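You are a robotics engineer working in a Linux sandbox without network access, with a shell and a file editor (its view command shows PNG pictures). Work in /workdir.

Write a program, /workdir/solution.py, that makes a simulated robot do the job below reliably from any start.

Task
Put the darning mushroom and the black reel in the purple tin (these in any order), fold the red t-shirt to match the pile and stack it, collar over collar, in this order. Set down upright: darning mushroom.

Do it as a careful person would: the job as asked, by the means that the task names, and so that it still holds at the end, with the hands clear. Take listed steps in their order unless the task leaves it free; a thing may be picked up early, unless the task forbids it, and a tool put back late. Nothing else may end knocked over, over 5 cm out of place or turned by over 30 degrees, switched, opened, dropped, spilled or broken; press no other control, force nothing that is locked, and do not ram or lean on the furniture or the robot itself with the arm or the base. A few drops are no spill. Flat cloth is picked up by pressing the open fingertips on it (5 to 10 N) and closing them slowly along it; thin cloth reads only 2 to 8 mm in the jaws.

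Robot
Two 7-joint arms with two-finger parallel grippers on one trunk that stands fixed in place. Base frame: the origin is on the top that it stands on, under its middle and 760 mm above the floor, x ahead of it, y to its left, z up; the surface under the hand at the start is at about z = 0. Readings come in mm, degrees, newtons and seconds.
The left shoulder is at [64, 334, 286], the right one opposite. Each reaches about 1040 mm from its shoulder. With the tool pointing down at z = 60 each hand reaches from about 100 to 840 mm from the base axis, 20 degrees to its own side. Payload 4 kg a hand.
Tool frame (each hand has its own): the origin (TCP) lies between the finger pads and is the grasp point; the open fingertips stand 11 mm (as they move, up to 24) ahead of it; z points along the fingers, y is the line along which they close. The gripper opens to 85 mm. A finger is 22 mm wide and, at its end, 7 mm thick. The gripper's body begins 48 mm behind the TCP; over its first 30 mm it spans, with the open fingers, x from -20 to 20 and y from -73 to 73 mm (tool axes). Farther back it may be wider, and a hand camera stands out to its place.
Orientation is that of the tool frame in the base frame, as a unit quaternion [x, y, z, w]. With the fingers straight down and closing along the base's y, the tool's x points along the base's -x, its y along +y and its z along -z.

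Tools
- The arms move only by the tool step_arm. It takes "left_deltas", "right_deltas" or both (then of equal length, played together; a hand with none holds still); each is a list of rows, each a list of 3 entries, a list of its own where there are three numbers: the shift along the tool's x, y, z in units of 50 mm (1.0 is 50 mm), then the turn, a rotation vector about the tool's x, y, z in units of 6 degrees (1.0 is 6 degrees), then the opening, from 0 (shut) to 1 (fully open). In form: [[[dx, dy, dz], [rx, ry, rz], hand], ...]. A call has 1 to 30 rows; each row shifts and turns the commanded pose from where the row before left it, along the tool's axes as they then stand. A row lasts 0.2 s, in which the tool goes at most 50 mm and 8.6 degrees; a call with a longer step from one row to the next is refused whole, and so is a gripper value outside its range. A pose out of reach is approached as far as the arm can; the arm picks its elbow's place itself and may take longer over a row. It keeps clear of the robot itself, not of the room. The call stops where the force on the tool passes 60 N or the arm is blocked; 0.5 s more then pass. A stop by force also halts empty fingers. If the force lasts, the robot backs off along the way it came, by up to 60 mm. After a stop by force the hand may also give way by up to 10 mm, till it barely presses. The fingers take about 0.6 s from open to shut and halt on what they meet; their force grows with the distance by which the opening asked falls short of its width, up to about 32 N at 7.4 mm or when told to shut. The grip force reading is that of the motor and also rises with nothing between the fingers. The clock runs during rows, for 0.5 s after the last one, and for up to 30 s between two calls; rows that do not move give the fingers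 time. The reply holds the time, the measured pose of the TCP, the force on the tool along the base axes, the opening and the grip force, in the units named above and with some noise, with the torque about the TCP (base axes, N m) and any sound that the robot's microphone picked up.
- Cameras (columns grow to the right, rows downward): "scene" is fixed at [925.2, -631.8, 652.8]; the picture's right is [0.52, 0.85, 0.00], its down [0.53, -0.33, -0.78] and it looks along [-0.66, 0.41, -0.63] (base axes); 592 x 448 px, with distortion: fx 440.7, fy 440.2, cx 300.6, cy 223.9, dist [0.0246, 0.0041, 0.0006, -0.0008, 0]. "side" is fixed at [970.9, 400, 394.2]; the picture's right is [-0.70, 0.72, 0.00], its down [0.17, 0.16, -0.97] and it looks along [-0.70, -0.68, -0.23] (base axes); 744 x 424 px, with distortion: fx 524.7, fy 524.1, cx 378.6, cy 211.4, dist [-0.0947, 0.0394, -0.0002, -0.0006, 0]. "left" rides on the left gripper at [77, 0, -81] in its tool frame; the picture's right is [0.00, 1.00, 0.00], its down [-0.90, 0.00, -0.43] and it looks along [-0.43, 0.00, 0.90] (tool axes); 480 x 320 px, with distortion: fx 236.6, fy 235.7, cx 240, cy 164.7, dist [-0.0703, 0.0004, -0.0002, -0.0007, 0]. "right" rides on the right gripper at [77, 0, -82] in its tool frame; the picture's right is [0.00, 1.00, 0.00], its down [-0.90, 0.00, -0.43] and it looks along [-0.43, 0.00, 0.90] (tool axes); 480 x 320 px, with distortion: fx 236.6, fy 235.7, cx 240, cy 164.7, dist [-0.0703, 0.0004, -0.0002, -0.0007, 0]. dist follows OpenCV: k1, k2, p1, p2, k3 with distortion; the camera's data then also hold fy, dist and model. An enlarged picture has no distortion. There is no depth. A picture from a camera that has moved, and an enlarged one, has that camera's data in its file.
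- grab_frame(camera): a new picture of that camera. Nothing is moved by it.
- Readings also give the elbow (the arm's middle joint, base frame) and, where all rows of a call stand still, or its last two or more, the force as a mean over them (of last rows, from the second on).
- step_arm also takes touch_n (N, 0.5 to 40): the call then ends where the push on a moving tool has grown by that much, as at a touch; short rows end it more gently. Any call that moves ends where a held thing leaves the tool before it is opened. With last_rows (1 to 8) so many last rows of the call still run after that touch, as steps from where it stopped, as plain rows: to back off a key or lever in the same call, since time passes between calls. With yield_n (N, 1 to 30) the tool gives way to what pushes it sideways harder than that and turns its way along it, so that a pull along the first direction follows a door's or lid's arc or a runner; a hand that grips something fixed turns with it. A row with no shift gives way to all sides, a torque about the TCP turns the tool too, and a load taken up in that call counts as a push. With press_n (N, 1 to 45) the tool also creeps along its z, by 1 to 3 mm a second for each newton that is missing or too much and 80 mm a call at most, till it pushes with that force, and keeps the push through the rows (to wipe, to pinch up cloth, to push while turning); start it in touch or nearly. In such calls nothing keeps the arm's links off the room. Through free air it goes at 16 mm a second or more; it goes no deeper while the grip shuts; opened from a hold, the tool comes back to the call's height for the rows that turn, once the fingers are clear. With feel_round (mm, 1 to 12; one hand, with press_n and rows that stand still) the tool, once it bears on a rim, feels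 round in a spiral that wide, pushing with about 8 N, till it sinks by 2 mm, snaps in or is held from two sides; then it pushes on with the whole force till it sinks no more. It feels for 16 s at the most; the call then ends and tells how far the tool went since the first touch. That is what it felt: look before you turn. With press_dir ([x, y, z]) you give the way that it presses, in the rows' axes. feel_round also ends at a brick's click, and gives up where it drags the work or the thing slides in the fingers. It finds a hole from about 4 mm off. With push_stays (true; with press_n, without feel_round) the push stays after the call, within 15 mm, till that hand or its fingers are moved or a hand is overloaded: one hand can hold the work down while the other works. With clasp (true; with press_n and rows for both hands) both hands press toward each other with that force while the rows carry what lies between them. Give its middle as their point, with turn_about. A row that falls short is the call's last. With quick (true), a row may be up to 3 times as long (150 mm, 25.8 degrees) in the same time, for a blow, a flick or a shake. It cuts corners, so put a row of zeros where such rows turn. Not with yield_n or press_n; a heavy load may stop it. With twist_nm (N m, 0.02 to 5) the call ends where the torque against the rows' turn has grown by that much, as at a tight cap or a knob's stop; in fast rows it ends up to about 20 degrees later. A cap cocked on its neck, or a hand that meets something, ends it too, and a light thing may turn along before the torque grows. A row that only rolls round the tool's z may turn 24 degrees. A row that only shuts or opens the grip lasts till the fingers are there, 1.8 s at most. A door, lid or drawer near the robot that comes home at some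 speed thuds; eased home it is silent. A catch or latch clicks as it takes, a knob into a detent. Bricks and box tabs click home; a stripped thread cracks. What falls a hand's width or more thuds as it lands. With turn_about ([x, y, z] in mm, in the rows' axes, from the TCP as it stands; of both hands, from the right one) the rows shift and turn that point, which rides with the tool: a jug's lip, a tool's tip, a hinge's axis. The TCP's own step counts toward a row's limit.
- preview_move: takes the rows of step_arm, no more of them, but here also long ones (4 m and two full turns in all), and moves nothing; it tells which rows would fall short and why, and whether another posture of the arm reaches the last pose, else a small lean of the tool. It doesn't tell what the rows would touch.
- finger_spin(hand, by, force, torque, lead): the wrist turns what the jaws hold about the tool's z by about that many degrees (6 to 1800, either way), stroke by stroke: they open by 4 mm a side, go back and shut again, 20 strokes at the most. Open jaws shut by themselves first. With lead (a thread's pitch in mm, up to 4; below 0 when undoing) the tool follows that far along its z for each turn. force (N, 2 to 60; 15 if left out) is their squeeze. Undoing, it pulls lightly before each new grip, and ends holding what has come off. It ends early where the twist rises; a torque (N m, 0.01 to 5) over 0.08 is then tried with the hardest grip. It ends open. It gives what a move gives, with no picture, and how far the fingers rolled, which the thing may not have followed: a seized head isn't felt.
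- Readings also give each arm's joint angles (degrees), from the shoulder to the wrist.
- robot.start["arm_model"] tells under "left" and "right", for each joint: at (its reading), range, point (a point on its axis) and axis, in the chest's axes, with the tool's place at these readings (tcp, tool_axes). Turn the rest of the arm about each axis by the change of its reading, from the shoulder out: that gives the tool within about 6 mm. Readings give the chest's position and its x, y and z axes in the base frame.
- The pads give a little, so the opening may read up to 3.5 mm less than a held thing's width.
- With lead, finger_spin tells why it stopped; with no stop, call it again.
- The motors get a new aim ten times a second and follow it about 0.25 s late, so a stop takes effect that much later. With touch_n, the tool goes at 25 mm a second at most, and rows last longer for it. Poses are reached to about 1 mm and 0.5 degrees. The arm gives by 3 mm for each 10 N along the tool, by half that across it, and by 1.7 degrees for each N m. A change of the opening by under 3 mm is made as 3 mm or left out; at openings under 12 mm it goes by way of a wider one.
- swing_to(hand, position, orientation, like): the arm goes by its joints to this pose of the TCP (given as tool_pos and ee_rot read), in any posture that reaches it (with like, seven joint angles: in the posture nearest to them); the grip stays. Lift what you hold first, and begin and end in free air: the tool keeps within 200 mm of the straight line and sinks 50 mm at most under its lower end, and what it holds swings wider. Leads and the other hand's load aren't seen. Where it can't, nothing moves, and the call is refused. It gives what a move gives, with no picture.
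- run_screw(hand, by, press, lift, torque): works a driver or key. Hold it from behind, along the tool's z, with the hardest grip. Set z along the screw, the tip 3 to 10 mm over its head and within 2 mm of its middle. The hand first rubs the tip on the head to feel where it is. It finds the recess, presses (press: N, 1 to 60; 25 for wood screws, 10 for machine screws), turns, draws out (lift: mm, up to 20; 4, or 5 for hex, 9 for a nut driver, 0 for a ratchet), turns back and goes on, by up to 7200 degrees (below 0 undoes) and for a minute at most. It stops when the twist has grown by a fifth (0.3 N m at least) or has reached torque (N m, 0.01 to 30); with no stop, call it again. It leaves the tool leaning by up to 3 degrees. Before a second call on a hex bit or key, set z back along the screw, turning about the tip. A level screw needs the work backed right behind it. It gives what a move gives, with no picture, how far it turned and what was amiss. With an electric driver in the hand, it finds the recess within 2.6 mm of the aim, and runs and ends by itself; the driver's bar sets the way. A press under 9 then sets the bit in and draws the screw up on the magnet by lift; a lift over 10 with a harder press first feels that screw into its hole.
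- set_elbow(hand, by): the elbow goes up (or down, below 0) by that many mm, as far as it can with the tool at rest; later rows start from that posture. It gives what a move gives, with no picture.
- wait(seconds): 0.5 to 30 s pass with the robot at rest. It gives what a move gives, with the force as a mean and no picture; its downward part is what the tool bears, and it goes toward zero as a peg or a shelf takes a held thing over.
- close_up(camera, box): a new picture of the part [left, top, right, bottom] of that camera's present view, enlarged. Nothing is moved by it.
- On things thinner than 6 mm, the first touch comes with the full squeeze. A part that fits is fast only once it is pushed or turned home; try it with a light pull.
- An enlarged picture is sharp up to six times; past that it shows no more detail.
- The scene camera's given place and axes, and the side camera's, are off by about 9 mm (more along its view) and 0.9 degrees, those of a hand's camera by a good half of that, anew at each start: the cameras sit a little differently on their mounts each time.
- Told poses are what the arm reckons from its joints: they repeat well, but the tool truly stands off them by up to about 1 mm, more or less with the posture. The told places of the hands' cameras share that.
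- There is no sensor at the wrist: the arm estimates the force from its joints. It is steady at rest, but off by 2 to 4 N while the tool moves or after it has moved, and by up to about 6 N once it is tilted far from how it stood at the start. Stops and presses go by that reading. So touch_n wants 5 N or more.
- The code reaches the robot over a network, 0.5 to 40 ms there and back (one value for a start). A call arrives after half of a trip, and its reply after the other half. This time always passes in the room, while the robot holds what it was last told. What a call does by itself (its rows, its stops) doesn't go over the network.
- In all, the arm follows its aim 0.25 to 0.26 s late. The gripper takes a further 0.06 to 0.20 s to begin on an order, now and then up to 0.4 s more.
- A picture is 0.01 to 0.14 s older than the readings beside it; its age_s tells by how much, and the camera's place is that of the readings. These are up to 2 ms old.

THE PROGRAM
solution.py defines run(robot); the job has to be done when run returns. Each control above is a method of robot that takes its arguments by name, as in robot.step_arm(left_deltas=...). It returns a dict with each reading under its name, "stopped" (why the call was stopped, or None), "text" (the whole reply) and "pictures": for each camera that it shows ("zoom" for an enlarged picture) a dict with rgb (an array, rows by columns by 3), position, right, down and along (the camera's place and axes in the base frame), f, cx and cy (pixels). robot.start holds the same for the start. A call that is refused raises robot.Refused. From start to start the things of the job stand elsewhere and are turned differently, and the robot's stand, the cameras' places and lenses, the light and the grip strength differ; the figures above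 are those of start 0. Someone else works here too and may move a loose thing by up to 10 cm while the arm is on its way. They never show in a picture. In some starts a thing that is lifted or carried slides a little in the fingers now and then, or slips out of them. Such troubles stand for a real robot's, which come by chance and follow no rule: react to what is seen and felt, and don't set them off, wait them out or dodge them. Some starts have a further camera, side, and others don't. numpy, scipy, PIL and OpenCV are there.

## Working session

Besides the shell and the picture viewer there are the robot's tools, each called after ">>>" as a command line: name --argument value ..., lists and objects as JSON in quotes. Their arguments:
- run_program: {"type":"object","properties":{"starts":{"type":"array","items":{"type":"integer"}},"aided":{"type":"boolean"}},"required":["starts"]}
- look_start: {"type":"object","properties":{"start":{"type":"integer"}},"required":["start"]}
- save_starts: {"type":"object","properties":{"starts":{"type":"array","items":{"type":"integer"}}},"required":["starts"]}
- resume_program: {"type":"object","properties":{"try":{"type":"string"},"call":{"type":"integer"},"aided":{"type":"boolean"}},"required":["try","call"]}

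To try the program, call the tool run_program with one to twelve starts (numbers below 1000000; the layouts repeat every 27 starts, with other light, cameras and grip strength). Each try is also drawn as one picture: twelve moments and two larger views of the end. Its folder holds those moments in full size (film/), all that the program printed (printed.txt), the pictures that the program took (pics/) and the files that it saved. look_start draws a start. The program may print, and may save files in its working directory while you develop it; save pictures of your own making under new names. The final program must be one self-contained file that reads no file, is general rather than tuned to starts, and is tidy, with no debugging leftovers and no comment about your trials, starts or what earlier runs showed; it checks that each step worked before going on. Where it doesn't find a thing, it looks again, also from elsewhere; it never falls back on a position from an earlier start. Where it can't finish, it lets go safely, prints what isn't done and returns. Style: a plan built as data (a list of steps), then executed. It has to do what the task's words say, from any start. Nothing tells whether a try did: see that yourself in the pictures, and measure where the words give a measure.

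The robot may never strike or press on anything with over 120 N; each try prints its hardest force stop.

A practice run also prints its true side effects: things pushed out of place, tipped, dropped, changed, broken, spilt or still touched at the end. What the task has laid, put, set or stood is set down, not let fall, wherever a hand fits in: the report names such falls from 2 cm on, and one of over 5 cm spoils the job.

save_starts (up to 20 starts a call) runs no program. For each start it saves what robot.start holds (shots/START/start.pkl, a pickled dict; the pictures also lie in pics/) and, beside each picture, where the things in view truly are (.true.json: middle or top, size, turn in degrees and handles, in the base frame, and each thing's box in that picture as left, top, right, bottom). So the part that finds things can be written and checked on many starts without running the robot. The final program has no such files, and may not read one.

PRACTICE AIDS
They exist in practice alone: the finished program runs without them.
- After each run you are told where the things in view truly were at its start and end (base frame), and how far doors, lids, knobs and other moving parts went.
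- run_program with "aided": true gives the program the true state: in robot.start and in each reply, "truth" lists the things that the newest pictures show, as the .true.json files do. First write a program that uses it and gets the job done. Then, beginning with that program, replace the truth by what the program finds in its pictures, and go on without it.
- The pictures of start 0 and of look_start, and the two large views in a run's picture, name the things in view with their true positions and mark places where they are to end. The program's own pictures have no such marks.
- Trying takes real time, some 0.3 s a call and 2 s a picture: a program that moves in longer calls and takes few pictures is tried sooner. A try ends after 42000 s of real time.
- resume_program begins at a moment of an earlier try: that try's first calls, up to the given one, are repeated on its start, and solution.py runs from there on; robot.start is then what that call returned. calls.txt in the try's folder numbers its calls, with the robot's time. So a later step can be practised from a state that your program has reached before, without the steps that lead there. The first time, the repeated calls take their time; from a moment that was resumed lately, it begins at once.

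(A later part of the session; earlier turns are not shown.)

```bash
cd /workdir && cat src/c_sight.py src/d_shirt.py
```

```text
# ---------------------------------------------------------------- sight

class View:
    """A picture with its camera; `hidden` marks the pixels that the robot itself covers."""

    def __init__(self, picture, gains=1.0):
        self.rgb = (picture["rgb"] * gains).astype(np.float32)
        self.position = np.array(picture["position"], float)
        self.axes = np.array([picture[name] for name in ("right", "down", "along")], float)
        self.focal = np.array([picture["f"], picture.get("fy", picture["f"])], float)
        self.centre = np.array([picture["cx"], picture["cy"]], float)
        self.lens = np.array(picture.get("dist") if picture.get("dist") is not None else np.zeros(5), float)
        self.hidden = np.zeros(self.rgb.shape[:2], np.uint8)

    def project(self, points):
        """Pixels of points, far outside the picture for those that the lens does not see."""
        local = (points - self.position) @ self.axes.T
        depth = np.maximum(local[..., 2], 1.0)
        x, y = local[..., 0] / depth, local[..., 1] / depth
        square = np.minimum(x * x + y * y, 2.5)
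        k1, k2, p1, p2, k3 = self.lens
        scale = 1 + square * (k1 + square * (k2 + square * k3))
        bent = np.stack([x * scale + 2 * p1 * x * y + p2 * (square + 2 * x * x),
                         y * scale + p1 * (square + 2 * y * y) + 2 * p2 * x * y], -1)
        return (bent * self.focal + self.centre).clip(-4000, 4000)

    def hide_balls(self, balls, radii):
        height, width = self.hidden.shape
        pixels = np.stack(np.meshgrid(np.arange(1.5, width, 4), np.arange(1.5, height, 4)), -1)
        matrix = np.array([[self.focal[0], 0, self.centre[0]], [0, self.focal[1], self.centre[1]], [0, 0, 1]])
        flat = cv2.undistortPoints(pixels.reshape(-1, 1, 2), matrix, self.lens)[:, 0]
        offsets = balls - self.position
        along = (unit(np.c_[flat, np.ones(len(flat))] @ self.axes) @ offsets.T).clip(0)
        covered = (dot(offsets, offsets) - along ** 2 < radii ** 2).any(1).reshape(pixels.shape[:2])
        self.hidden |= cv2.resize(covered.astype(np.uint8), (width, height), interpolation=cv2.INTER_NEAREST)

    def hide_fingers(self, pose):
        half, tip = pose[GAP] / 2, finger_length(pose[GAP])
        for side in (1, -1):
            corners = np.array([(x * width, side * y, z) for x in (1, -1) for width, y, z in (
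                (14, half - 3, tip + 4), (14, half + 12, tip + 4), (15, half - 3, tip - 42),
                (17, half + 24, tip - 36), (22, 0, -52), (22, 76, -45), (22, 76, -75), (22, 0, -75))])
            pixels = self.project(tcp_of(pose) + corners @ axes_of(pose).T)
            cv2.fillConvexPoly(self.hidden, cv2.convexHull(pixels.astype(np.int32)), 1)

    def from_above(self, sheet, z):
        """The picture laid on the level z, and where that level is in sight."""
        pixels = self.project(np.dstack([sheet.points, np.full(sheet.points.shape[:2], z)])).astype(np.float32)
        seen = cv2.remap(1 - self.hidden, pixels, None, cv2.INTER_NEAREST, borderValue=0) > 0
        return cv2.remap(self.rgb, pixels, None, cv2.INTER_LINEAR, borderMode=cv2.BORDER_REPLICATE), seen


def tints(rgb):
    """Log ratios red to green and green to blue, and the brightness."""
    smooth = cv2.GaussianBlur(rgb.astype(np.float32), (0, 0), 0.8) + 3
    log = np.log(smooth)
    return log[..., 0] - log[..., 1], log[..., 1] - log[..., 2], smooth.max(-1)


def between(value, low, high):
    return (value > low) & (value < high)


def white_gains(rgb):
    """Gains for red, green and blue that make the greyish parts of a picture grey."""
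    warm, yellow, bright = tints(rgb)
    greyish = between(warm, -0.16, 0.2) & between(yellow, -0.16, 0.24) & (bright > 45)
    return np.exp([-np.median(warm[greyish]), 0, np.median(yellow[greyish])]) if greyish.any() else 1.0


def is_red(rgb):
    warm, yellow, bright = tints(rgb)
    return (warm > 0.48) & between(yellow, -0.2, 0.46) & (bright > 24)


def is_purple(rgb):
    warm, yellow, _ = tints(rgb)
    return (warm > 0.15) & (yellow < -0.45)


def is_yellow(rgb):
    warm, yellow, bright = tints(rgb)
    return between(warm, -0.02, 0.25) & between(yellow, 0.5, 1.15) & (bright > 0.55 * np.median(bright))


def is_pale_wood(rgb):
    warm, yellow, bright = tints(rgb)
    return between(warm, 0.12, 0.42) & between(yellow, 0.1, 0.46) & (bright > 25)


def table_tops(rgb):
    """Masks of the two kinds of table top: brown wood and plain grey."""
    warm, yellow, bright = tints(rgb)
    wood = between(warm, 0.26, 0.8) & (yellow > 0.62)
    return wood, between(warm, -0.1, 0.22) & between(yellow, -0.12, 0.36) & (bright > 0.45 * np.median(bright))


def largest(mask):
    labels, count = ndimage.label(mask)
    return labels == 1 + np.bincount(labels.ravel())[1:].argmax() if count else mask


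def disc(radius):
    return cv2.getStructuringElement(cv2.MORPH_ELLIPSE, (2 * int(radius) + 1,) * 2)


def opened(mask, radius):
    return cv2.morphologyEx(mask.astype(np.uint8), cv2.MORPH_OPEN, disc(radius)) > 0


def closed(mask, radius):
    return cv2.morphologyEx(mask.astype(np.uint8), cv2.MORPH_CLOSE, disc(radius)) > 0


def silhouette(views, sheet, z, colour):
    """The largest shape of that colour on the level z; each view fills in what those before it do not see."""
    mask = np.zeros(sheet.points.shape[:2], bool)
    known = mask.copy()
    for view in views:
        rgb, seen = view.from_above(sheet, z)
        mask |= colour(rgb) & seen & ~known
        known |= seen
    return ndimage.binary_fill_holes(largest(opened(mask, 1))), known


def rectangle(sheet, mask):
    """The frame of the smallest rectangle round a mask, with its axis along the longer side, and its size."""
    centre, size, angle = cv2.minAreaRect(sheet.points[mask].astype(np.float32))
    return Frame(np.array(centre), toward(angle + 90 * (size[1] > size[0]))), np.array([max(size), min(size)])


def convex_hull(points):
    return cv2.convexHull(points.astype(np.float32))[:, 0]


def corners_of(frame, length, width):
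    return np.array([frame.at(u * length / 2, v * width / 2) for u, v in ((1, 1), (-1, 1), (-1, -1), (1, -1))])


def camera_offset(views, gaps, pose):
    """How far a hand's camera sits from its told place, in tool axes, by two views of the fingers at these gaps."""
    probes = np.array([
        (11, side * (gap / 2 + across), finger_length(gap) - back, inside)
        for gap in gaps for side in (1, -1) for inside in (1, -1) for place in (1, 2.5, 4, 5.5)
        for depth in (0.6, 1.7, 3.2) for across, back in ((place, inside * depth), (7 - inside * depth, place))])
    change = np.log(views[0].rgb + 12) - np.log(views[1].rgb + 12)
    change = cv2.GaussianBlur(change - np.median(change[:150], (0, 1)), (0, 0), 0.6)
    fingers, axes = cv2.GaussianBlur((norm(change) / 0.42).clip(0, 1), (0, 0), 0.7), axes_of(pose)

    def misfit(offset):
        pixels = views[0].project(tcp_of(pose) + (probes[:, :3] - offset[..., None, :]) @ axes.T)
        return -ndimage.map_coordinates(fingers, np.moveaxis(pixels[..., ::-1], -1, 0), order=1) @ probes[:, 3]

    offsets = np.array(list(itertools.product(np.arange(-22.5, 23, 1.5), repeat=3)))
    guess = offsets[np.concatenate([misfit(part) for part in np.array_split(offsets, 31)]).argmin()]
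    fit = optimize.minimize(misfit, guess, method="Nelder-Mead",
                            options={"initial_simplex": guess + np.r_[np.zeros((1, 3)), np.eye(3)], "xatol": 0.05})
    return fit.x if -fit.fun > 0.1 * len(probes) else np.zeros(3)


class Eyes:
    """Takes pictures, and brings a hand's camera to where it sees well."""

    def __init__(self, robot, arms):
        self.robot, self.arms, self.planner = robot, arms, arms.planner
        self.fixed = [camera for camera in robot.start["pictures"] if camera not in HANDS]
        self.gains = {camera: white_gains(picture["rgb"]) for camera, picture in robot.start["pictures"].items()}
        self.offsets, self.mounts = {hand: np.zeros(3) for hand in HANDS}, {}

    def calibrate(self):
        """Finds where each hand's camera sits by watching its own fingers close."""
        views, gaps = [], []
        for gap in (OPEN, 40):
            self.arms.shift(HANDS, gap=gap, rows=2)
            self.arms.shift(HANDS, gap=gap)
            views.append({hand: self.view(hand) for hand in HANDS})
            gaps.append({hand: self.arms.gap(hand) for hand in HANDS})
        for hand in HANDS:
            view, pose = views[1][hand], self.arms.now(hand)
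            offset = camera_offset([both[hand] for both in views], [both[hand] for both in gaps], pose)
            self.offsets[hand] += offset
            self.mounts[hand] = (view.position - pose[:3]) @ axes_of(pose) + offset, view.axes @ axes_of(pose)

    def view(self, camera):
        return self.prepared(camera, self.robot.grab_frame(camera=camera)["pictures"][camera])

    def close_up(self, camera, view, points):
        """An enlarged picture of the part of a view that holds these points."""
        pixels, size = view.project(points), np.array(view.rgb.shape[1::-1])
        half = np.clip((np.ptp(pixels, axis=0) / size).max(), 1 / 6, 0.98) * size / 2
        middle = np.clip((pixels.min(0) + pixels.max(0)) / 2, half, size - half)
        box = [int(value) for value in np.r_[middle - half, middle + half]]
        return self.prepared(camera, self.robot.close_up(camera=camera, box=box)["pictures"]["zoom"])

    def prepared(self, camera, picture):
        view = View(picture, self.gains[camera])
        if camera in HANDS:
            view.position += axes_of(self.arms.now(camera)) @ self.offsets[camera]
        for hand in HANDS:
            pose, first = self.arms.now(hand), len(HAND_BALLS) * (hand == camera)
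            view.hide_balls(self.planner.balls(hand, pose)[first:], RADII[first:])
            if hand == camera:
                view.hide_fingers(moved(pose, gap=self.arms.gap(hand)))
        return view

    def vantages(self, hand, points, heights):
        """For each yaw, the cost and the pose that sees these points best."""
        (mount, lens), centre, now = self.mounts[hand], points.mean(0), self.arms.pose[hand]
        rays = np.array([np.r_[radius * toward(angle), -height] for height in heights
                         for radius in (0, 60, 130, 210, 300) for angle in np.arange(0, 360, 30 if radius else 360)])
        leans = unit(rays[:, :2]) * np.degrees(np.arctan2(norm(rays[:, :2]), -rays[:, 2]))[:, None]
        for yaw in self.planner.bearing(hand, centre) + np.arange(-105, 106, 15):
            tilts = leans + 13 * toward(yaw)
            axes = tool_axes(yaw, tilts)
            aim = Aim(centre - rays - axes @ mount, yaw, max(now[GAP], 40), tilts, tilts)
            local = (points - centre + rays[:, None]) @ axes @ lens.T
            column, row = local[..., 0] / local[..., 2], local[..., 1] / local[..., 2]
            unseen = (np.abs(column) - 0.9).clip(0) + (-row - 0.62).clip(0) + (row - 0.14).clip(0)
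            balls, cost = self.planner.options(hand, aim)
            cost += over(200 - norm(balls[..., :2] - self.planner.shoulder[other_hand(hand)][:2]).min(1), 50)
            cost = (cost + 80 * unseen.mean(1) + (norm(leans) / 22) ** 2
                    - rays[:, 2] / 150 + norm(aim.point - now[:3]) / 900 + abs(yaw - now[YAW]) / 200)
            yield cost.min(), hand, aim.pose(cost.argmin())

    def overlook(self, points, heights):
        """Moves the better hand over these points; gives the hand and its view."""
        _, hand, pose = min((option for hand in HANDS for option in self.vantages(hand, points, heights)),
                            key=lambda option: option[0])
        camera = pose[:3] + axes_of(pose) @ self.mounts[hand][0]
        sight = np.concatenate([points + share * (camera - points) for share in np.arange(0.2, 1, 0.1)])
        with suppress(Shortfall):
            self.arms.travel({hand: pose}, sight=sight)
        return hand, self.view(hand)

    def search(self, colour, z, area):
        """The rough place of a coloured thing of about that area, from where the cameras are or from elsewhere."""
        sheet = Sheet((400, 0), 700, 5.0)
        places = itertools.product((350, 620), (0, -330, 330))
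        for view in itertools.chain(map(self.view, self.fixed[:1] + list(HANDS)), (
                self.overlook(at_level(ring(np.array(place), 200), 0), (560,))[1] for place in places)):
            mask = silhouette([view], sheet, z, colour)[0]
            if sheet.area(mask) > 0.35 * area:
                return sheet.points[mask].mean(0)
        raise Trouble("a thing of the job is nowhere to be seen")

    def inspect(self, colour, z, area, expected, heights=(360, 440, 520, 600)):
        """The whole shape of a coloured thing from above: the hand that saw it, its view, the raster and the mask."""
        for attempt in range(4):
            centre = (expected.min(0) + expected.max(0)) / 2
            hand, view = self.overlook(at_level(expected + (30 + 15 * attempt) * unit(expected - centre), z), heights)
            sheet = Sheet(centre, 440, 2.0)
            mask, known = silhouette([view], sheet, z, colour)
            if sheet.area(mask) < 0.3 * area:
                expected = ring(self.search(colour, z, area), 150)
            elif attempt == 3 or known[ndimage.binary_dilation(mask, iterations=4)].all():
                return hand, view, sheet, mask
            else:
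                outline = sheet.outline(mask)
                expected = outline[::len(outline) // 14]
        raise Trouble("a thing of the job is nowhere to be seen")


def at_level(points, z):
    return np.c_[points, np.full(len(points), z)]


def ring(centre, radius, count=10):
    return centre + radius * toward(np.arange(count) * 360 / count)


# ---------------------------------------------------------------- the shirt

def mirrored(half):
    half = np.array(half, float)
    return np.r_[half, half[::-1] * [1, -1]]


# Landmarks of one half of the flat shirt: along it from the hem, and across from its middle.
HEM, ARMPIT, CUFF_FOOT, CUFF_TOP = (0, 158), (266, 160), (256, 200), (335, 248)
SHOULDER, NECK, NAPE = (392, 165), (440, 54), (423, 0)
PATTERN = mirrored([HEM, ARMPIT, CUFF_FOOT, CUFF_TOP, SHOULDER, NECK, (426, 28), NAPE])
TUCKED_PATTERN = mirrored([(22, 150), (266, 154), (266, 182), (355, 186), (384, 160), (434, 54), (420, 28)])
PATTERN_SHEET = Sheet((200, 0), 520, 2.0)
SHIRT_AREA = PATTERN_SHEET.area(PATTERN_SHEET.fill(PATTERN))
SHIRT_MIDDLE = np.array([230.0, 0.0])
CORNERS = {(name, side): np.array(place, float) * [1, side]
           for name, place in (("hem", HEM), ("cuff", CUFF_TOP)) for side in (1, -1)}
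CORNER_INWARD = {(name, side): unit(way) * [1, side]
                 for name, way in (("hem", (1, -1)), ("cuff", (-0.1, -1))) for side in (1, -1)}
SHOULDER_FOLDS = [((along, 200), (along, -200)) for along in (320, 350, 385)]
SLANTING_FOLDS = [((0, -150), (325, 225)), ((0, -150), (190, 160)), ((0, 165), (430, 95))]


class Lie:
    """A way for the shirt to lie: flat, or with all that is beyond a fold turned in, and its sleeves out or tucked."""

    def __init__(self, fold=None, side=1):
        sheet, self.folded, self.level = PATTERN_SHEET, fold is not None, fold in SHOULDER_FOLDS
        beyond = np.full(sheet.points.shape[:2], -np.inf)
        if self.folded:
            start, end = np.array(fold, float)
            beyond = Frame(start, unit(end - start)).local(sheet.points * [1, side])[..., 1]
        most, least = sheet.fill(PATTERN) & (beyond < 10), sheet.fill(TUCKED_PATTERN) & (beyond < -10)
        self.errors = np.maximum(sheet.distance(most), -sheet.distance(least)).clip(0, 30)
        self.middle = sheet.points[most].mean(0)
        self.corners = [corner for corner, place in CORNERS.items() if sheet.read(beyond, place) < 45]

    def misfit(self, frame, points):
        return PATTERN_SHEET.read(self.errors, frame.local(points)).mean(-1) + 0.5 * self.folded


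LIES = [Lie(), *map(Lie, SHOULDER_FOLDS), *(Lie(fold, side) for fold in SLANTING_FOLDS for side in (1, -1))]


@dataclass
class Tip:
    """A place on the cloth's outline; `share` is how much of the ground around it is cloth."""
    point: np.ndarray
    inward: np.ndarray
    share: float


class Cloth:
    """The shirt as seen from above."""

    def __init__(self, sheet, mask, rgb):
        self.sheet, self.mask, self.rgb = sheet, mask, rgb
        self.points = sheet.points[mask]
        self.centre = self.points.mean(0)
        self.outline = sheet.outline(mask)
        self.spread = sheet.area(mask) / SHIRT_AREA
        self.distances = sheet.distance(mask)

    def distance(self, points):
        return self.sheet.read(self.distances, points)

    def tip_at(self, point, radius=35.0):
        around = self.points[norm(self.points - point) < radius]
        return Tip(point, unit(around.mean(0) - point), len(around) * self.sheet.step ** 2 / (np.pi * radius ** 2))

    def tips(self):
        """The corners of the outline, the sharpest first."""
        around = disc(35 / self.sheet.step).astype(np.float32)
        share = self.sheet.read(cv2.filter2D(self.mask.astype(np.float32), -1, around / around.sum()), self.outline)
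        tips = []
        for index in np.argsort(share):
            if (share[index] < 0.45 or not tips) and all(norm(self.outline[index] - tip.point) > 45 for tip in tips):
                tips.append(self.tip_at(self.outline[index]))
        return tips

    def fit(self, lie):
        """The misfit and the frame with which that lie explains the outline best."""
        points = self.outline[::max(1, len(self.outline) // 140)]

        def misfit(middle, angle):
            return lie.misfit(Frame(Frame(middle[..., None, :], toward(angle)).at(*-lie.middle), toward(angle)), points)

        middles = self.centre + list(itertools.product(np.arange(-24.0, 25, 8), repeat=2))
        angles = np.arange(0.0, 360, 5)
        costs = np.array([misfit(middles, angle) for angle in angles])
        guesses = [np.r_[middles[costs[k].argmin()], angles[k]] for k in np.argsort(costs.min(1))[:2]]
        best = min((optimize.minimize(lambda p: misfit(p[:2], p[2]), guess, method="Nelder-Mead", options={
            "initial_simplex": guess + np.r_[np.zeros((1, 3)), np.diag([6.0, 6.0, 2.0])], "xatol": 0.3, "fatol": 1e-2})
            for guess in guesses), key=lambda fit: fit.fun)
        return best.fun, Frame(Frame(best.x[:2], toward(best.x[2])).at(*-lie.middle), toward(best.x[2]))

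    def recognise(self):
        """The lie that explains the outline best and its frame, or None for both."""
        fits = [(*self.fit(lie), lie) for lie in LIES] if self.spread > 0.5 else []
        misfit, frame, lie = min(fits, key=lambda fit: fit[0], default=(np.inf, None, None))
        return (lie, frame) if misfit < 9.5 else (None, None)

    def corners(self, lie, frame):
        """The tips that lie where the shirt has its corners."""
        found, tips = {}, self.tips()
        for corner in lie.corners:
            place, inward = frame.at(*CORNERS[corner]), frame.turned(CORNER_INWARD[corner])
            near = [tip for tip in tips if norm(tip.point - place) < 62 and tip.inward @ inward > 0.5]
            if near:
                found[corner] = min(near, key=lambda tip: norm(tip.point - place) + 200 * tip.share)
        return found

    def ridges(self):
        """The share of the cloth that is lighter or darker than its surroundings."""
        light, inside = np.log(self.rgb.sum(-1) + 9), (self.distances < -4).astype(np.float32)
        fine, coarse = (cv2.GaussianBlur(light * inside, (0, 0), blur)
                        / cv2.GaussianBlur(inside, (0, 0), blur).clip(1e-3) for blur in (2, 15))
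        return (np.abs(fine - coarse)[self.distances < -12] > 0.08).mean()

    def roughness(self, frame):
        """Under 1 for a shirt that lies flat and smooth in this frame."""
        errors = PATTERN_SHEET.read(LIES[0].errors, frame.local(self.outline))
        return max(errors.mean() / 2, np.percentile(errors, 96) / 13, self.ridges() / 0.24)

    def extent(self, frame):
        """The least and the greatest place that the cloth covers along and across a frame."""
        return np.percentile(frame.local(self.outline), [1, 99], axis=0)


def neckline(view, nape, z, colour):
    """How clearly a close view shows the seam of a front neckline behind this frame, which points out of the neck."""
    sheet = Sheet(nape.at(-35), 130, 1.0)
    rgb, seen = view.from_above(sheet, z)
    light = cv2.GaussianBlur(np.log(rgb.sum(-1) + 9), (0, 0), 1.1)
    inside = sheet.distance(ndimage.binary_fill_holes(closed(colour(rgb), 3)) & seen) < -22

    def shifted(image, by):
        return cv2.warpAffine(image, np.c_[np.eye(2), -by[::-1]], image.shape, borderMode=cv2.BORDER_REPLICATE)

    normals, seams = toward(heading(-nape.axis) + np.arange(-50, 51, 25)), []
    for normal in normals:
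        smooth = np.mean([shifted(light, along * left_of(normal)) for along in np.arange(-9, 10, 1.5)], 0)
        seam = np.minimum(shifted(smooth, 5 * normal), shifted(smooth, -5 * normal)) - smooth
        seams.append(ndimage.maximum_filter(seam * inside, 7))
    near = norm(sheet.points - nape.at(-50)) < 42
    arcs = ([shifted(seam, radius * (normal + nape.axis)) for seam, normal in zip(seams, normals)]
            for radius in (38, 46, 55, 66))
    return max(np.sort(arc, 0)[1][near].max() for arc in arcs)
```

```bash
cd /workdir && cat src/e_tin.py src/f_desk.py; cat /tmp/h2.py /tmp/h3.py /tmp/h5.py /tmp/e1.py
```

```text
# ---------------------------------------------------------------- the tin

BOARD_TOP, TIN_FLOOR, TIN_RIM, TIN_SIZE = 9.0, 13.0, 45.0, np.array([150.0, 100.0])
MATCH, SLOT, HOVER = 0.58, 31.0, 47.0
MUSHROOM_PROFILE = ((0, 26), (6, 27), (15, 10), (64, 11))
REEL_RINGS = ((0, 2, 4, 5, 6.5, 9.5, 11.5, 12.5), (-0.7, -0.55, 0.9, 0.6, -0.3, -0.3, 0.8, 0.85))


def find_mushroom(view, near, radius, base):
    """Its place, by the outline that it has in this view when it stands, and the match from 0 to 1."""
    sheet, patch, place = Sheet(near, radius + 70, 1.5), Sheet((0, 0), 120, 1.5), near
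    rgb, seen = view.from_above(sheet, base)
    evidence = opened(is_pale_wood(rgb) & seen, 3).astype(np.float32)
    for reach in (radius, 15):
        eye = view.position - np.r_[place, base]
        rims = [(ring(np.zeros(2), r, 16) * eye[2] - eye[:2] * h) / (eye[2] - h) for h, r in MUSHROOM_PROFILE]
        solid = np.any([patch.fill(convex_hull(np.r_[a, b])) for a, b in zip(rims, rims[1:])], 0)
        around = between(patch.distance(solid), 4, 15)
        score = cv2.filter2D(evidence, -1, (solid / solid.sum() - 2 * around / around.sum()).astype(np.float32))
        score[norm(sheet.points - place) > reach] = -1
        place = sheet.points[score > score.max() - 0.02].mean(0)
    return place, score.max()


def find_reel(view, near, radius, base):
    """Its place, by the light and dark rings on its top, and the match from 0 to 1."""
    sheet, radii = Sheet(near, radius + 15, 0.75), norm(Sheet((0, 0), 12.75, 0.75).points)
    rgb, seen = view.from_above(sheet, base + 40)
    light, (warm, yellow, _) = np.log(rgb.sum(-1) + 9), tints(rgb)
    weights = (radii < 12.5) / np.maximum(radii, 2)
    weights /= weights.sum()
    rings = np.interp(radii, *REEL_RINGS)
    rings -= (weights * rings).sum()

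    def mean(image, factor=1.0):
        return cv2.filter2D(image.astype(np.float32), -1, (weights * factor).astype(np.float32))

    score = mean(light, rings) / np.sqrt((mean(light ** 2) - mean(light) ** 2 + 0.01) * (weights * rings ** 2).sum())
    score[(norm(sheet.points - near) > radius) | (mean(seen) < 0.6) | (mean(np.hypot(warm, yellow)) > 0.35)] = 0
    return sheet.points.reshape(-1, 2)[score.argmax()], score.max()


@dataclass(frozen=True)
class Thing:
    """A round thing that stands upright; its profile lists (height, radius) from the foot up."""
    name: str
    find: object
    profile: tuple
    grip_height: float
    grip_width: float


MUSHROOM = Thing("darning mushroom", find_mushroom, MUSHROOM_PROFILE, 50, 21)
REEL = Thing("black reel", find_reel, ((0, 13), (40, 13)), 33, 25)


class Tin:
    """Puts things into the purple tin."""

    def __init__(self, eyes):
        self.eyes, self.arms, self.planner = eyes, eyes.arms, eyes.planner
        self.frame = Frame(eyes.search(is_purple, TIN_RIM, TIN_SIZE.prod()), np.array([1.0, 0.0]))
        self.places = {}

    def level(self, place):
        return TIN_FLOOR if (np.abs(self.frame.local(place)) < TIN_SIZE / 2 - 8).all() else BOARD_TOP

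    def track(self, view):
        """Fits the tin's rim to a view that may show only a part of it; tells whether it shows enough."""
        sheet = Sheet(self.frame.origin, 220, 2.0)
        rgb, seen = view.from_above(sheet, TIN_RIM)
        purple = is_purple(rgb) & seen
        if sheet.area(purple) < 0.09 * TIN_SIZE.prod():
            return False
        outside = seen & ~ndimage.binary_fill_holes(purple) & ~is_pale_wood(rgb)
        evidence, patch, fits = (purple - 0.5 * outside).astype(np.float32), Sheet((0, 0), 120, 2.0), []
        eye = view.position - np.r_[self.frame.origin, BOARD_TOP]
        for angle in heading(self.frame.axis) + np.arange(-90, 90, 3):
            rim = corners_of(Frame(np.zeros(2), toward(angle)), *TIN_SIZE)
            foot = 0.96 * rim + (eye[:2] - rim) * (TIN_RIM - BOARD_TOP) / eye[2]
            solid = patch.fill(convex_hull(np.r_[rim, foot]))
            score = cv2.filter2D(evidence, -1, solid.astype(np.float32))
            score -= 3 * norm(sheet.points - self.frame.origin).clip(0, 60)
            fits.append((score.max(), Frame(sheet.points[score > score.max() - 3].mean(0), toward(angle))))
        before, stowed = self.frame, list(filter(self.is_stowed, self.places))
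        self.frame = max(fits, key=lambda fit: fit[0])[1]
        if norm(self.frame.origin - before.origin) > 15:
            self.places.update({thing: self.frame.at(*before.local(self.places[thing])) for thing in stowed})
        return True

    def locate(self, thing, view, near, radius):
        """Notes the thing's place if this view shows it standing; tells whether it does."""
        place, match = thing.find(view, near, radius, self.level(near))
        if match > MATCH:
            self.places[thing] = thing.find(view, place, 15, self.level(place))[0]
        return match > MATCH

    def look_closely(self, thing, hand, view, others=()):
        """Enlarges the likeliest part of a view, and then the other parts, till one shows the thing."""
        spots = [thing.find(view, self.frame.origin, 290, BOARD_TOP)[0], *others]
        return any(self.locate(thing, self.eyes.close_up(hand, view, at_level(ring(spot, 100), BOARD_TOP)), spot, 150)
                   for spot in spots)

    def look_for(self, thing):
        """Finds the tin and a thing in or around it, from above and then from other sides."""
        for shift in np.r_[np.zeros((1, 2)), ring(np.zeros(2), 150, 4)]:
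            centre = (self.places.get(thing, self.frame.origin) + self.frame.origin) / 2 + shift
            hand, view = self.eyes.overlook(at_level(ring(centre, 180), BOARD_TOP), (420, 480))
            if not self.track(view):
                self.frame = Frame(self.eyes.search(is_purple, TIN_RIM, TIN_SIZE.prod()), self.frame.axis)
            elif self.look_closely(thing, hand, view, ring(self.frame.origin, 140, 5)):
                self.look_closely(REEL if thing == MUSHROOM else MUSHROOM, hand, view)
                return
        raise Trouble(f"the {thing.name} is not to be seen standing")

    def target(self, thing):
        """The half of the tin that is farther from the other thing, be that inside or still outside."""
        others = [place for other, place in self.places.items() if other != thing] or [self.frame.at(SLOT)]
        return max((self.frame.at(way * SLOT) for way in (1, -1)), key=lambda half: norm(half - others[0]))

    def obstacles(self, thing):
        """The place, radius and top of each part of the rim and of the other thing."""
        rim = corners_of(self.frame, *TIN_SIZE)
        obstacles = [(a + share * (b - a), 4, TIN_RIM) for a, b in zip(rim, np.roll(rim, 1, 0))
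                     for share in np.arange(0, 1, 0.1)]
        return obstacles + [(spot, radius, self.level(spot) + height) for other, spot in self.places.items()
                            for height, radius in other.profile[1:] if other != thing]

    def grasp_options(self, hand, thing, place, base, yaw, leans):
        """Costs of holding the thing there with the hand leaning about its closing line, and the aim."""
        tilts = leans[:, None] * toward(yaw)
        axes = tool_axes(yaw, tilts)
        centre = np.r_[place, base + thing.grip_height]
        aim = Aim(centre + FINGERTIP * axes[..., 2], yaw, thing.grip_width + 28, tilts=tilts)
        half = aim.gap / 2
        fingers = centre + np.array([(x, side * y, z) for x in (-13, 13) for side in (1, -1) for y, z in (
            (half + 7, 22), (half + 12, 0), (half + 24, -20), (66, -45), (73, -70))]) @ axes.transpose(0, 2, 1)
        room = np.min([np.hypot((norm(fingers[..., :2] - spot) - radius).clip(0), (fingers[..., 2] - top).clip(0))
                       for spot, radius, top in self.obstacles(thing)], (0, 2))
        raised = replace(aim, point=aim.point + [0, 0, 70])
        return (np.maximum(self.planner.options(hand, aim)[1], self.planner.options(hand, raised)[1])
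                + over(14 - room, 6)), aim

    def plan(self, thing, hands):
        """The hand and its poses for taking the thing and for setting it down, with the same lean."""
        leans, best = np.arange(-48.0, 49, 6), None
        place, target = self.places[thing], self.target(thing)
        for hand in hands:
            yaws = self.planner.bearing(hand, place) + np.arange(-150, 151, 15)
            picks = [self.grasp_options(hand, thing, place, self.level(place), yaw, leans) for yaw in yaws]
            puts = [self.grasp_options(hand, thing, target, TIN_FLOOR, yaw, leans) for yaw in yaws]
            for (pick_cost, pick), (put_cost, put) in itertools.product(picks, puts):
                cost = (pick_cost + put_cost + abs(put.yaw - pick.yaw) / 120
                        + abs(pick.yaw - self.arms.pose[hand][YAW]) / 300)
                if best is None or cost.min() < best[0]:
                    best = cost.min(), hand, *(aim.pose(cost.argmin()) for aim in (pick, put))
        if best[0] > 4 * FEASIBLE:
            raise Trouble(f"no hand can get at the {thing.name}")
        return best[1:]

    def approach(self, thing):
        """Hovers just over the thing until a last look finds it under the fingers."""
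        for _ in range(3):
            planned = self.places[thing]
            hand, pick, put = self.plan(thing, HANDS)
            self.arms.travel({hand: moved(pick, up=HOVER)}, later=[{hand: pick}, {hand: put}])
            if not self.locate(thing, self.eyes.view(hand), planned, 70):
                break
            if norm(self.places[thing] - planned) < 18:
                return hand, moved(pick, self.places[thing] - planned), put
        raise Trouble(f"the {thing.name} is not where it was seen")

    def check_hold(self, hand, thing):
        if abs(self.arms.gap(hand) - thing.grip_width) > 8:
            raise Trouble(f"the {thing.name} is not in the fingers")

    def is_stowed(self, thing):
        return thing in self.places and self.level(self.places[thing]) == TIN_FLOOR

    def pick_up(self, thing, hand, pick):
        arms = self.arms
        arms.move({hand: moved(pick, up=HOVER)}, {hand: moved(pick, up=12)}, {hand: pick}, step=25)
        if abs(arms.gap(hand) - pick[GAP]) > 3 or norm(arms.force(hand)) > 15:
            arms.shift([hand], up=HOVER + 20)
            raise Trouble(f"a finger has met the {thing.name}")
        arms.shift([hand], gap=thing.grip_width + 6)
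        arms.shift([hand], gap=0)
        self.check_hold(hand, thing)

    def retrack(self, hand, higher):
        """Finds the tin again from the carrying hand, if need be from a higher pose."""
        if not self.track(self.eyes.view(hand)):
            self.arms.carry([{hand: higher}])
            if not self.track(self.eyes.view(hand)):
                raise Trouble("the tin is out of sight")

    def set_down(self, thing, hand, put):
        """Carries the held thing low over what is in its way and stands it in the tin, wherever that now is."""
        arms, target = self.arms, self.target(thing)
        way = np.linspace(self.places[thing], target, 30)
        tops = [top for spot, radius, top in self.obstacles(thing) if norm(way - spot).min() < radius + 36]
        clear = max(tops + [TIN_RIM]) + 13 - TIN_FLOOR
        arms.move({hand: moved(arms.pose[hand], up=clear + 4)}, {hand: moved(put, up=clear)}, step=22)
        touches = []
        for inward in (0.0, 0.25, 0.5):
            self.check_hold(hand, thing)
            self.retrack(hand, moved(put, up=clear + 130))
            place = moved(put, self.target(thing) + inward * (self.frame.origin - self.target(thing)) - target)
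            arms.move({hand: moved(place, up=clear)}, step=15)
            arms.move({hand: moved(place, up=-14)}, step=3, touch_n=5)
            touches.append(arms.pose[hand][2] - put[2])
            if touches[-1] < 7 or len(touches) == 3 or len(touches) == 2 and np.ptp(touches) < 2.5:
                break
            arms.move({hand: moved(place, up=clear)}, step=22)
        arms.shift([hand], gap=thing.grip_width + 14, rows=3)
        arms.shift([hand], up=90, step=25)

    def stow(self, thing):
        self.look_for(thing)
        if not self.is_stowed(thing):
            hand, pick, put = self.approach(thing)
            self.pick_up(thing, hand, pick)
            self.set_down(thing, hand, moved(put, gap=0))
            if not self.locate(thing, self.eyes.view(hand), self.target(thing), 40):
                self.look_for(thing)
        if not self.is_stowed(thing):
            raise Trouble(f"the {thing.name} is not seen standing in the tin")


# ---------------------------------------------------------------- the desk

PILE_TOP, PILE_EDGE, PILE_RIM, PILE_AREA = 51.0, 42.0, 8.0, 40000.0
WORK_DEPTH, TALL_HEIGHT = 595.0, 220.0


class Desk:
    """The pile, with its axis from collar to bottom edge, and the free part of the table beside it."""

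    def __init__(self, eyes, tin):
        self.eyes, self.tin = eyes, tin
        self.pile = self.pile_size = None
        self.shirt_place = eyes.search(is_red, 20, 0.2 * SHIRT_AREA)
        views = [self.find_pile(ring(eyes.search(is_yellow, PILE_TOP, PILE_AREA), 160))]
        across = self.pile.local(self.shirt_place)[1]
        for along in (-40, -290):
            strip = corners_of(Frame(self.pile.at(along, across), self.pile.axis), 330, 660)
            views.append(eyes.overlook(at_level(strip, 0), (520, 600))[1])
        self.sheet = Sheet(self.pile.at(-150, across), 800, 4.0)
        free = self.free_ground(views)
        self.clearances = self.sheet.distance(~free & (self.overhang(self.sheet.points) < -10))
        self.places = self.sheet.points[::6, ::6][free[::6, ::6]]

    def find_pile(self, expected):
        hand, view, sheet, mask = self.eyes.inspect(is_yellow, PILE_EDGE, PILE_AREA, expected)
        frame, size = rectangle(sheet, opened(mask, 3))
        if not 0.75 < size.prod() / PILE_AREA < 1.3:
            raise Trouble("the pile is not seen clearly")
        close = self.eyes.close_up(hand, view, at_level(corners_of(frame, *size + 30), PILE_TOP))
        ends = [neckline(close, Frame(frame.at(way * (size[0] / 2 - 14)), way * frame.axis), PILE_TOP, is_yellow)
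                for way in (1, -1)]
        self.pile, self.pile_size = Frame(frame.origin, frame.axis * np.sign(ends[1] - ends[0])), size + PILE_RIM
        return view

    def overhang(self, points):
        """How far points lie beyond the table, which is trusted only as far out as the pile's board reaches."""
        return dot(points - self.pile.origin, self.pile.axis) - (self.pile_size[0] / 2 + 26)

    def free_ground(self, views):
        sheet = self.sheet
        wood, plain, shirt = (np.zeros(sheet.points.shape[:2], bool) for _ in range(3))
        for view in views:
            rgb, seen = view.from_above(sheet, 0)
            for mask, match in zip((wood, plain, shirt), (*table_tops(rgb), is_red(rgb))):
                mask |= match & seen
        shirt = sheet.distance(largest(opened(shirt, 2))) < 25
        blocked = sheet.fill(corners_of(self.pile, *self.pile_size + 30)) | (self.overhang(sheet.points) > 0)
        blocked |= sheet.distance(sheet.fill(corners_of(self.tin.frame, *TIN_SIZE))) < 28
        for centre, radius, _ in self.eyes.planner.columns:
            blocked |= norm(sheet.points - centre) < radius + 5
        plain = largest(opened(closed(plain, 1) & ~blocked, 3) | shirt)
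        free = closed(opened(wood, 1) | plain, 3) & ~blocked
        labels = ndimage.label(~free)[0]
        specks = (np.bincount(labels.ravel()) * sheet.step ** 2 < 700)[labels]
        return largest(opened(free | specks, 12))

    def heights(self, points):
        """How high the things at these places may be; at the back of the desk they may be tall."""
        clearance, at_back = self.sheet.read(self.clearances, points), self.overhang(points) < -WORK_DEPTH
        return np.where(at_back & (clearance < 75), TALL_HEIGHT, CLUTTER_HEIGHT * (clearance < 25))

    def level(self, point):
        return PILE_TOP * (np.abs(self.pile.local(point)) < self.pile_size / 2 + 5).all()

    def crowding(self, points, overhang=0.0):
        """A cost for cloth at these places."""
        return over(24 - self.sheet.read(self.clearances, points), 14) + over(self.overhang(points) - overhang, 12)


import sys; sys.path.insert(0,'/workdir/dev')
from t_place import *
def setup2(i,run='014'):
    st=pickle.load(open(f'/workdir/shots/{i}/start.pkl','rb')); pl=S.Planner(st); r=f'/workdir/runs/{run}_start{i}'
    N=pickle.load(open(r+'/desk.note','rb')); d=S.Desk.__new__(S.Desk); d.eyes=types.SimpleNamespace(planner=pl,arms=None); d.pile=S.Frame(*N['pile']); d.pile_size=N['size']
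    d.sheet=S.Sheet(N['corner']+800,800,4.); d.clearances=N['clear'].astype('f4'); d.places=N['places']; pl.heights=d.heights; return d,S.ClothHands(d.eyes)
if __name__=='__main__':
  d,H=setup2(int(sys.argv[1])); P=S.Placer.__new__(S.Placer); P.desk,P.hands,P.planner=d,H,H.planner
  ys=np.arange(-330,121,30); print('          ',*['%5d'%y for y in ys])
  for a in range(-60,61,15):
    for x in map(int,sys.argv[2].split(',')):
        row=[]
        for y in ys:
            fr=S.Frame(d.pile.at(x-404,y-280),S.toward(S.heading(d.pile.axis)+a)); sc=P.side_cost(fr)
            if sc>4: row.append('    .'); continue
            m=H.choose([S.hem_move(fr,(0,0),440)],40); s=H.choose([S.stack_move(fr,(433,433),212,440,d)],40)
            row.append('%2s/%-2s'%tuple('--' if k is None else round(k.cost) for k in (m,s)))
        if any('/' in r for r in row): print('a%4d x%4d'%(a,x),*row)
import sys; sys.path.insert(0,'/tmp'); from h2 import *
for i in map(int,sys.argv[1:]):
    d,H=setup2(i,'016'); t=time.time(); P=S.Placer(d,H); print('start',i,'cpu',round(time.time()-t),'least',round(P.least_cost,1))
    a0=S.heading(d.pile.axis); I=lambda v:np.rint(v).astype(int).tolist(); D=lambda p:I(d.pile.local(p)+[404,280]); A=lambda v:I(S.wrap(S.heading(v)-a0))
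    c=lambda m:m and round(m.cost,1)
    for sm in (True,False):
      print(' smooth',sm)
      for r in sorted(P.relays,key=lambda r:P.rankings[r,sm][0][0])[:3]:
        k,fr=P.rankings[r,sm][0]; res=r.result(fr)
        print('  ',' '.join(f'{n[0]}{s:+d}' for n,s in r.pair),'f%+d'%r.face,'rank %.1f'%k,'shirt',D(res.origin),A(res.axis),*(('quick %.1f'%P.folding_cost(res),'side %.1f'%P.side_cost(res),'end %.1f'%P.end_cost(res),c(H.choose([S.halving_move(res,[(434,66),(434,-66)],0)],99)),c(H.choose([S.stack_move(res,[(-24,66),(-24,-66)],-30,193,d)],99))) if r.finishes else ()))
import sys; sys.path.insert(0,'/tmp'); from h2 import *
from dataclasses import replace
i=int(sys.argv[1]); d,H=setup2(i,'016')
a0=S.heading(d.pile.axis); I=lambda v:np.rint(v).astype(int).tolist()
P=S.Placer.__new__(S.Placer); P.desk,P.hands,P.planner=d,H,H.planner
def L(p,ax): return int(round(p[S.TILT]@S.toward(p[S.YAW])*np.sign(S.toward(p[S.YAW])@S.left_of(ax))))
def c(m,ax,ax2):
    if not m: return None
    return f"cost {m.cost:.1f} n{len(m.pinches)} "+' '.join(f"{h[0]}:{L(ps[h],ax)}->{[L(p[h],ax) for p in m.path]}" for hs,ps in m.pinches for h in hs)+' stages '+str([round(float(H.stage(m,p,t,k==len(m.course)-1)[1]),1) for k,(p,t) in enumerate(m.course)])
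for spec in sys.argv[2:]:
    x,y,a=map(float,spec.split(',')); fr=S.Frame(d.pile.at(x-404,y-280),S.toward(a0+a)); print(spec,'side %.1f'%P.side_cost(fr))
    for k in (1,.25):
        for m in (S.halving_move(fr,[(434,66),(434,-66)],0),S.stack_move(fr,[(-24,66),(-24,-66)],-30,193,d)):
            print('   ',k,c(H.choose([replace(m,steadiness=m.steadiness*k)],99),fr.axis,d.pile.axis))
exec(open('/tmp/ed1.py').read().split('\nsub(')[0].split('\ncut(')[0]) if False else None
def sub(f,a,b):
    p='/workdir/src/'+f+'.py'; s=open(p).read(); assert s.count(a)==1,(f,a,s.count(a)); open(p,'w').write(s.replace(a,b))
def cut(f,a,z,new):
    p='/workdir/src/'+f+'.py'; s=open(p).read(); assert s.count(a)==1,(f,a,s.count(a)); i=s.index(a); j=s.index(z,i) if z else len(s); open(p,'w').write(s[:i]+new+s[j:])
```

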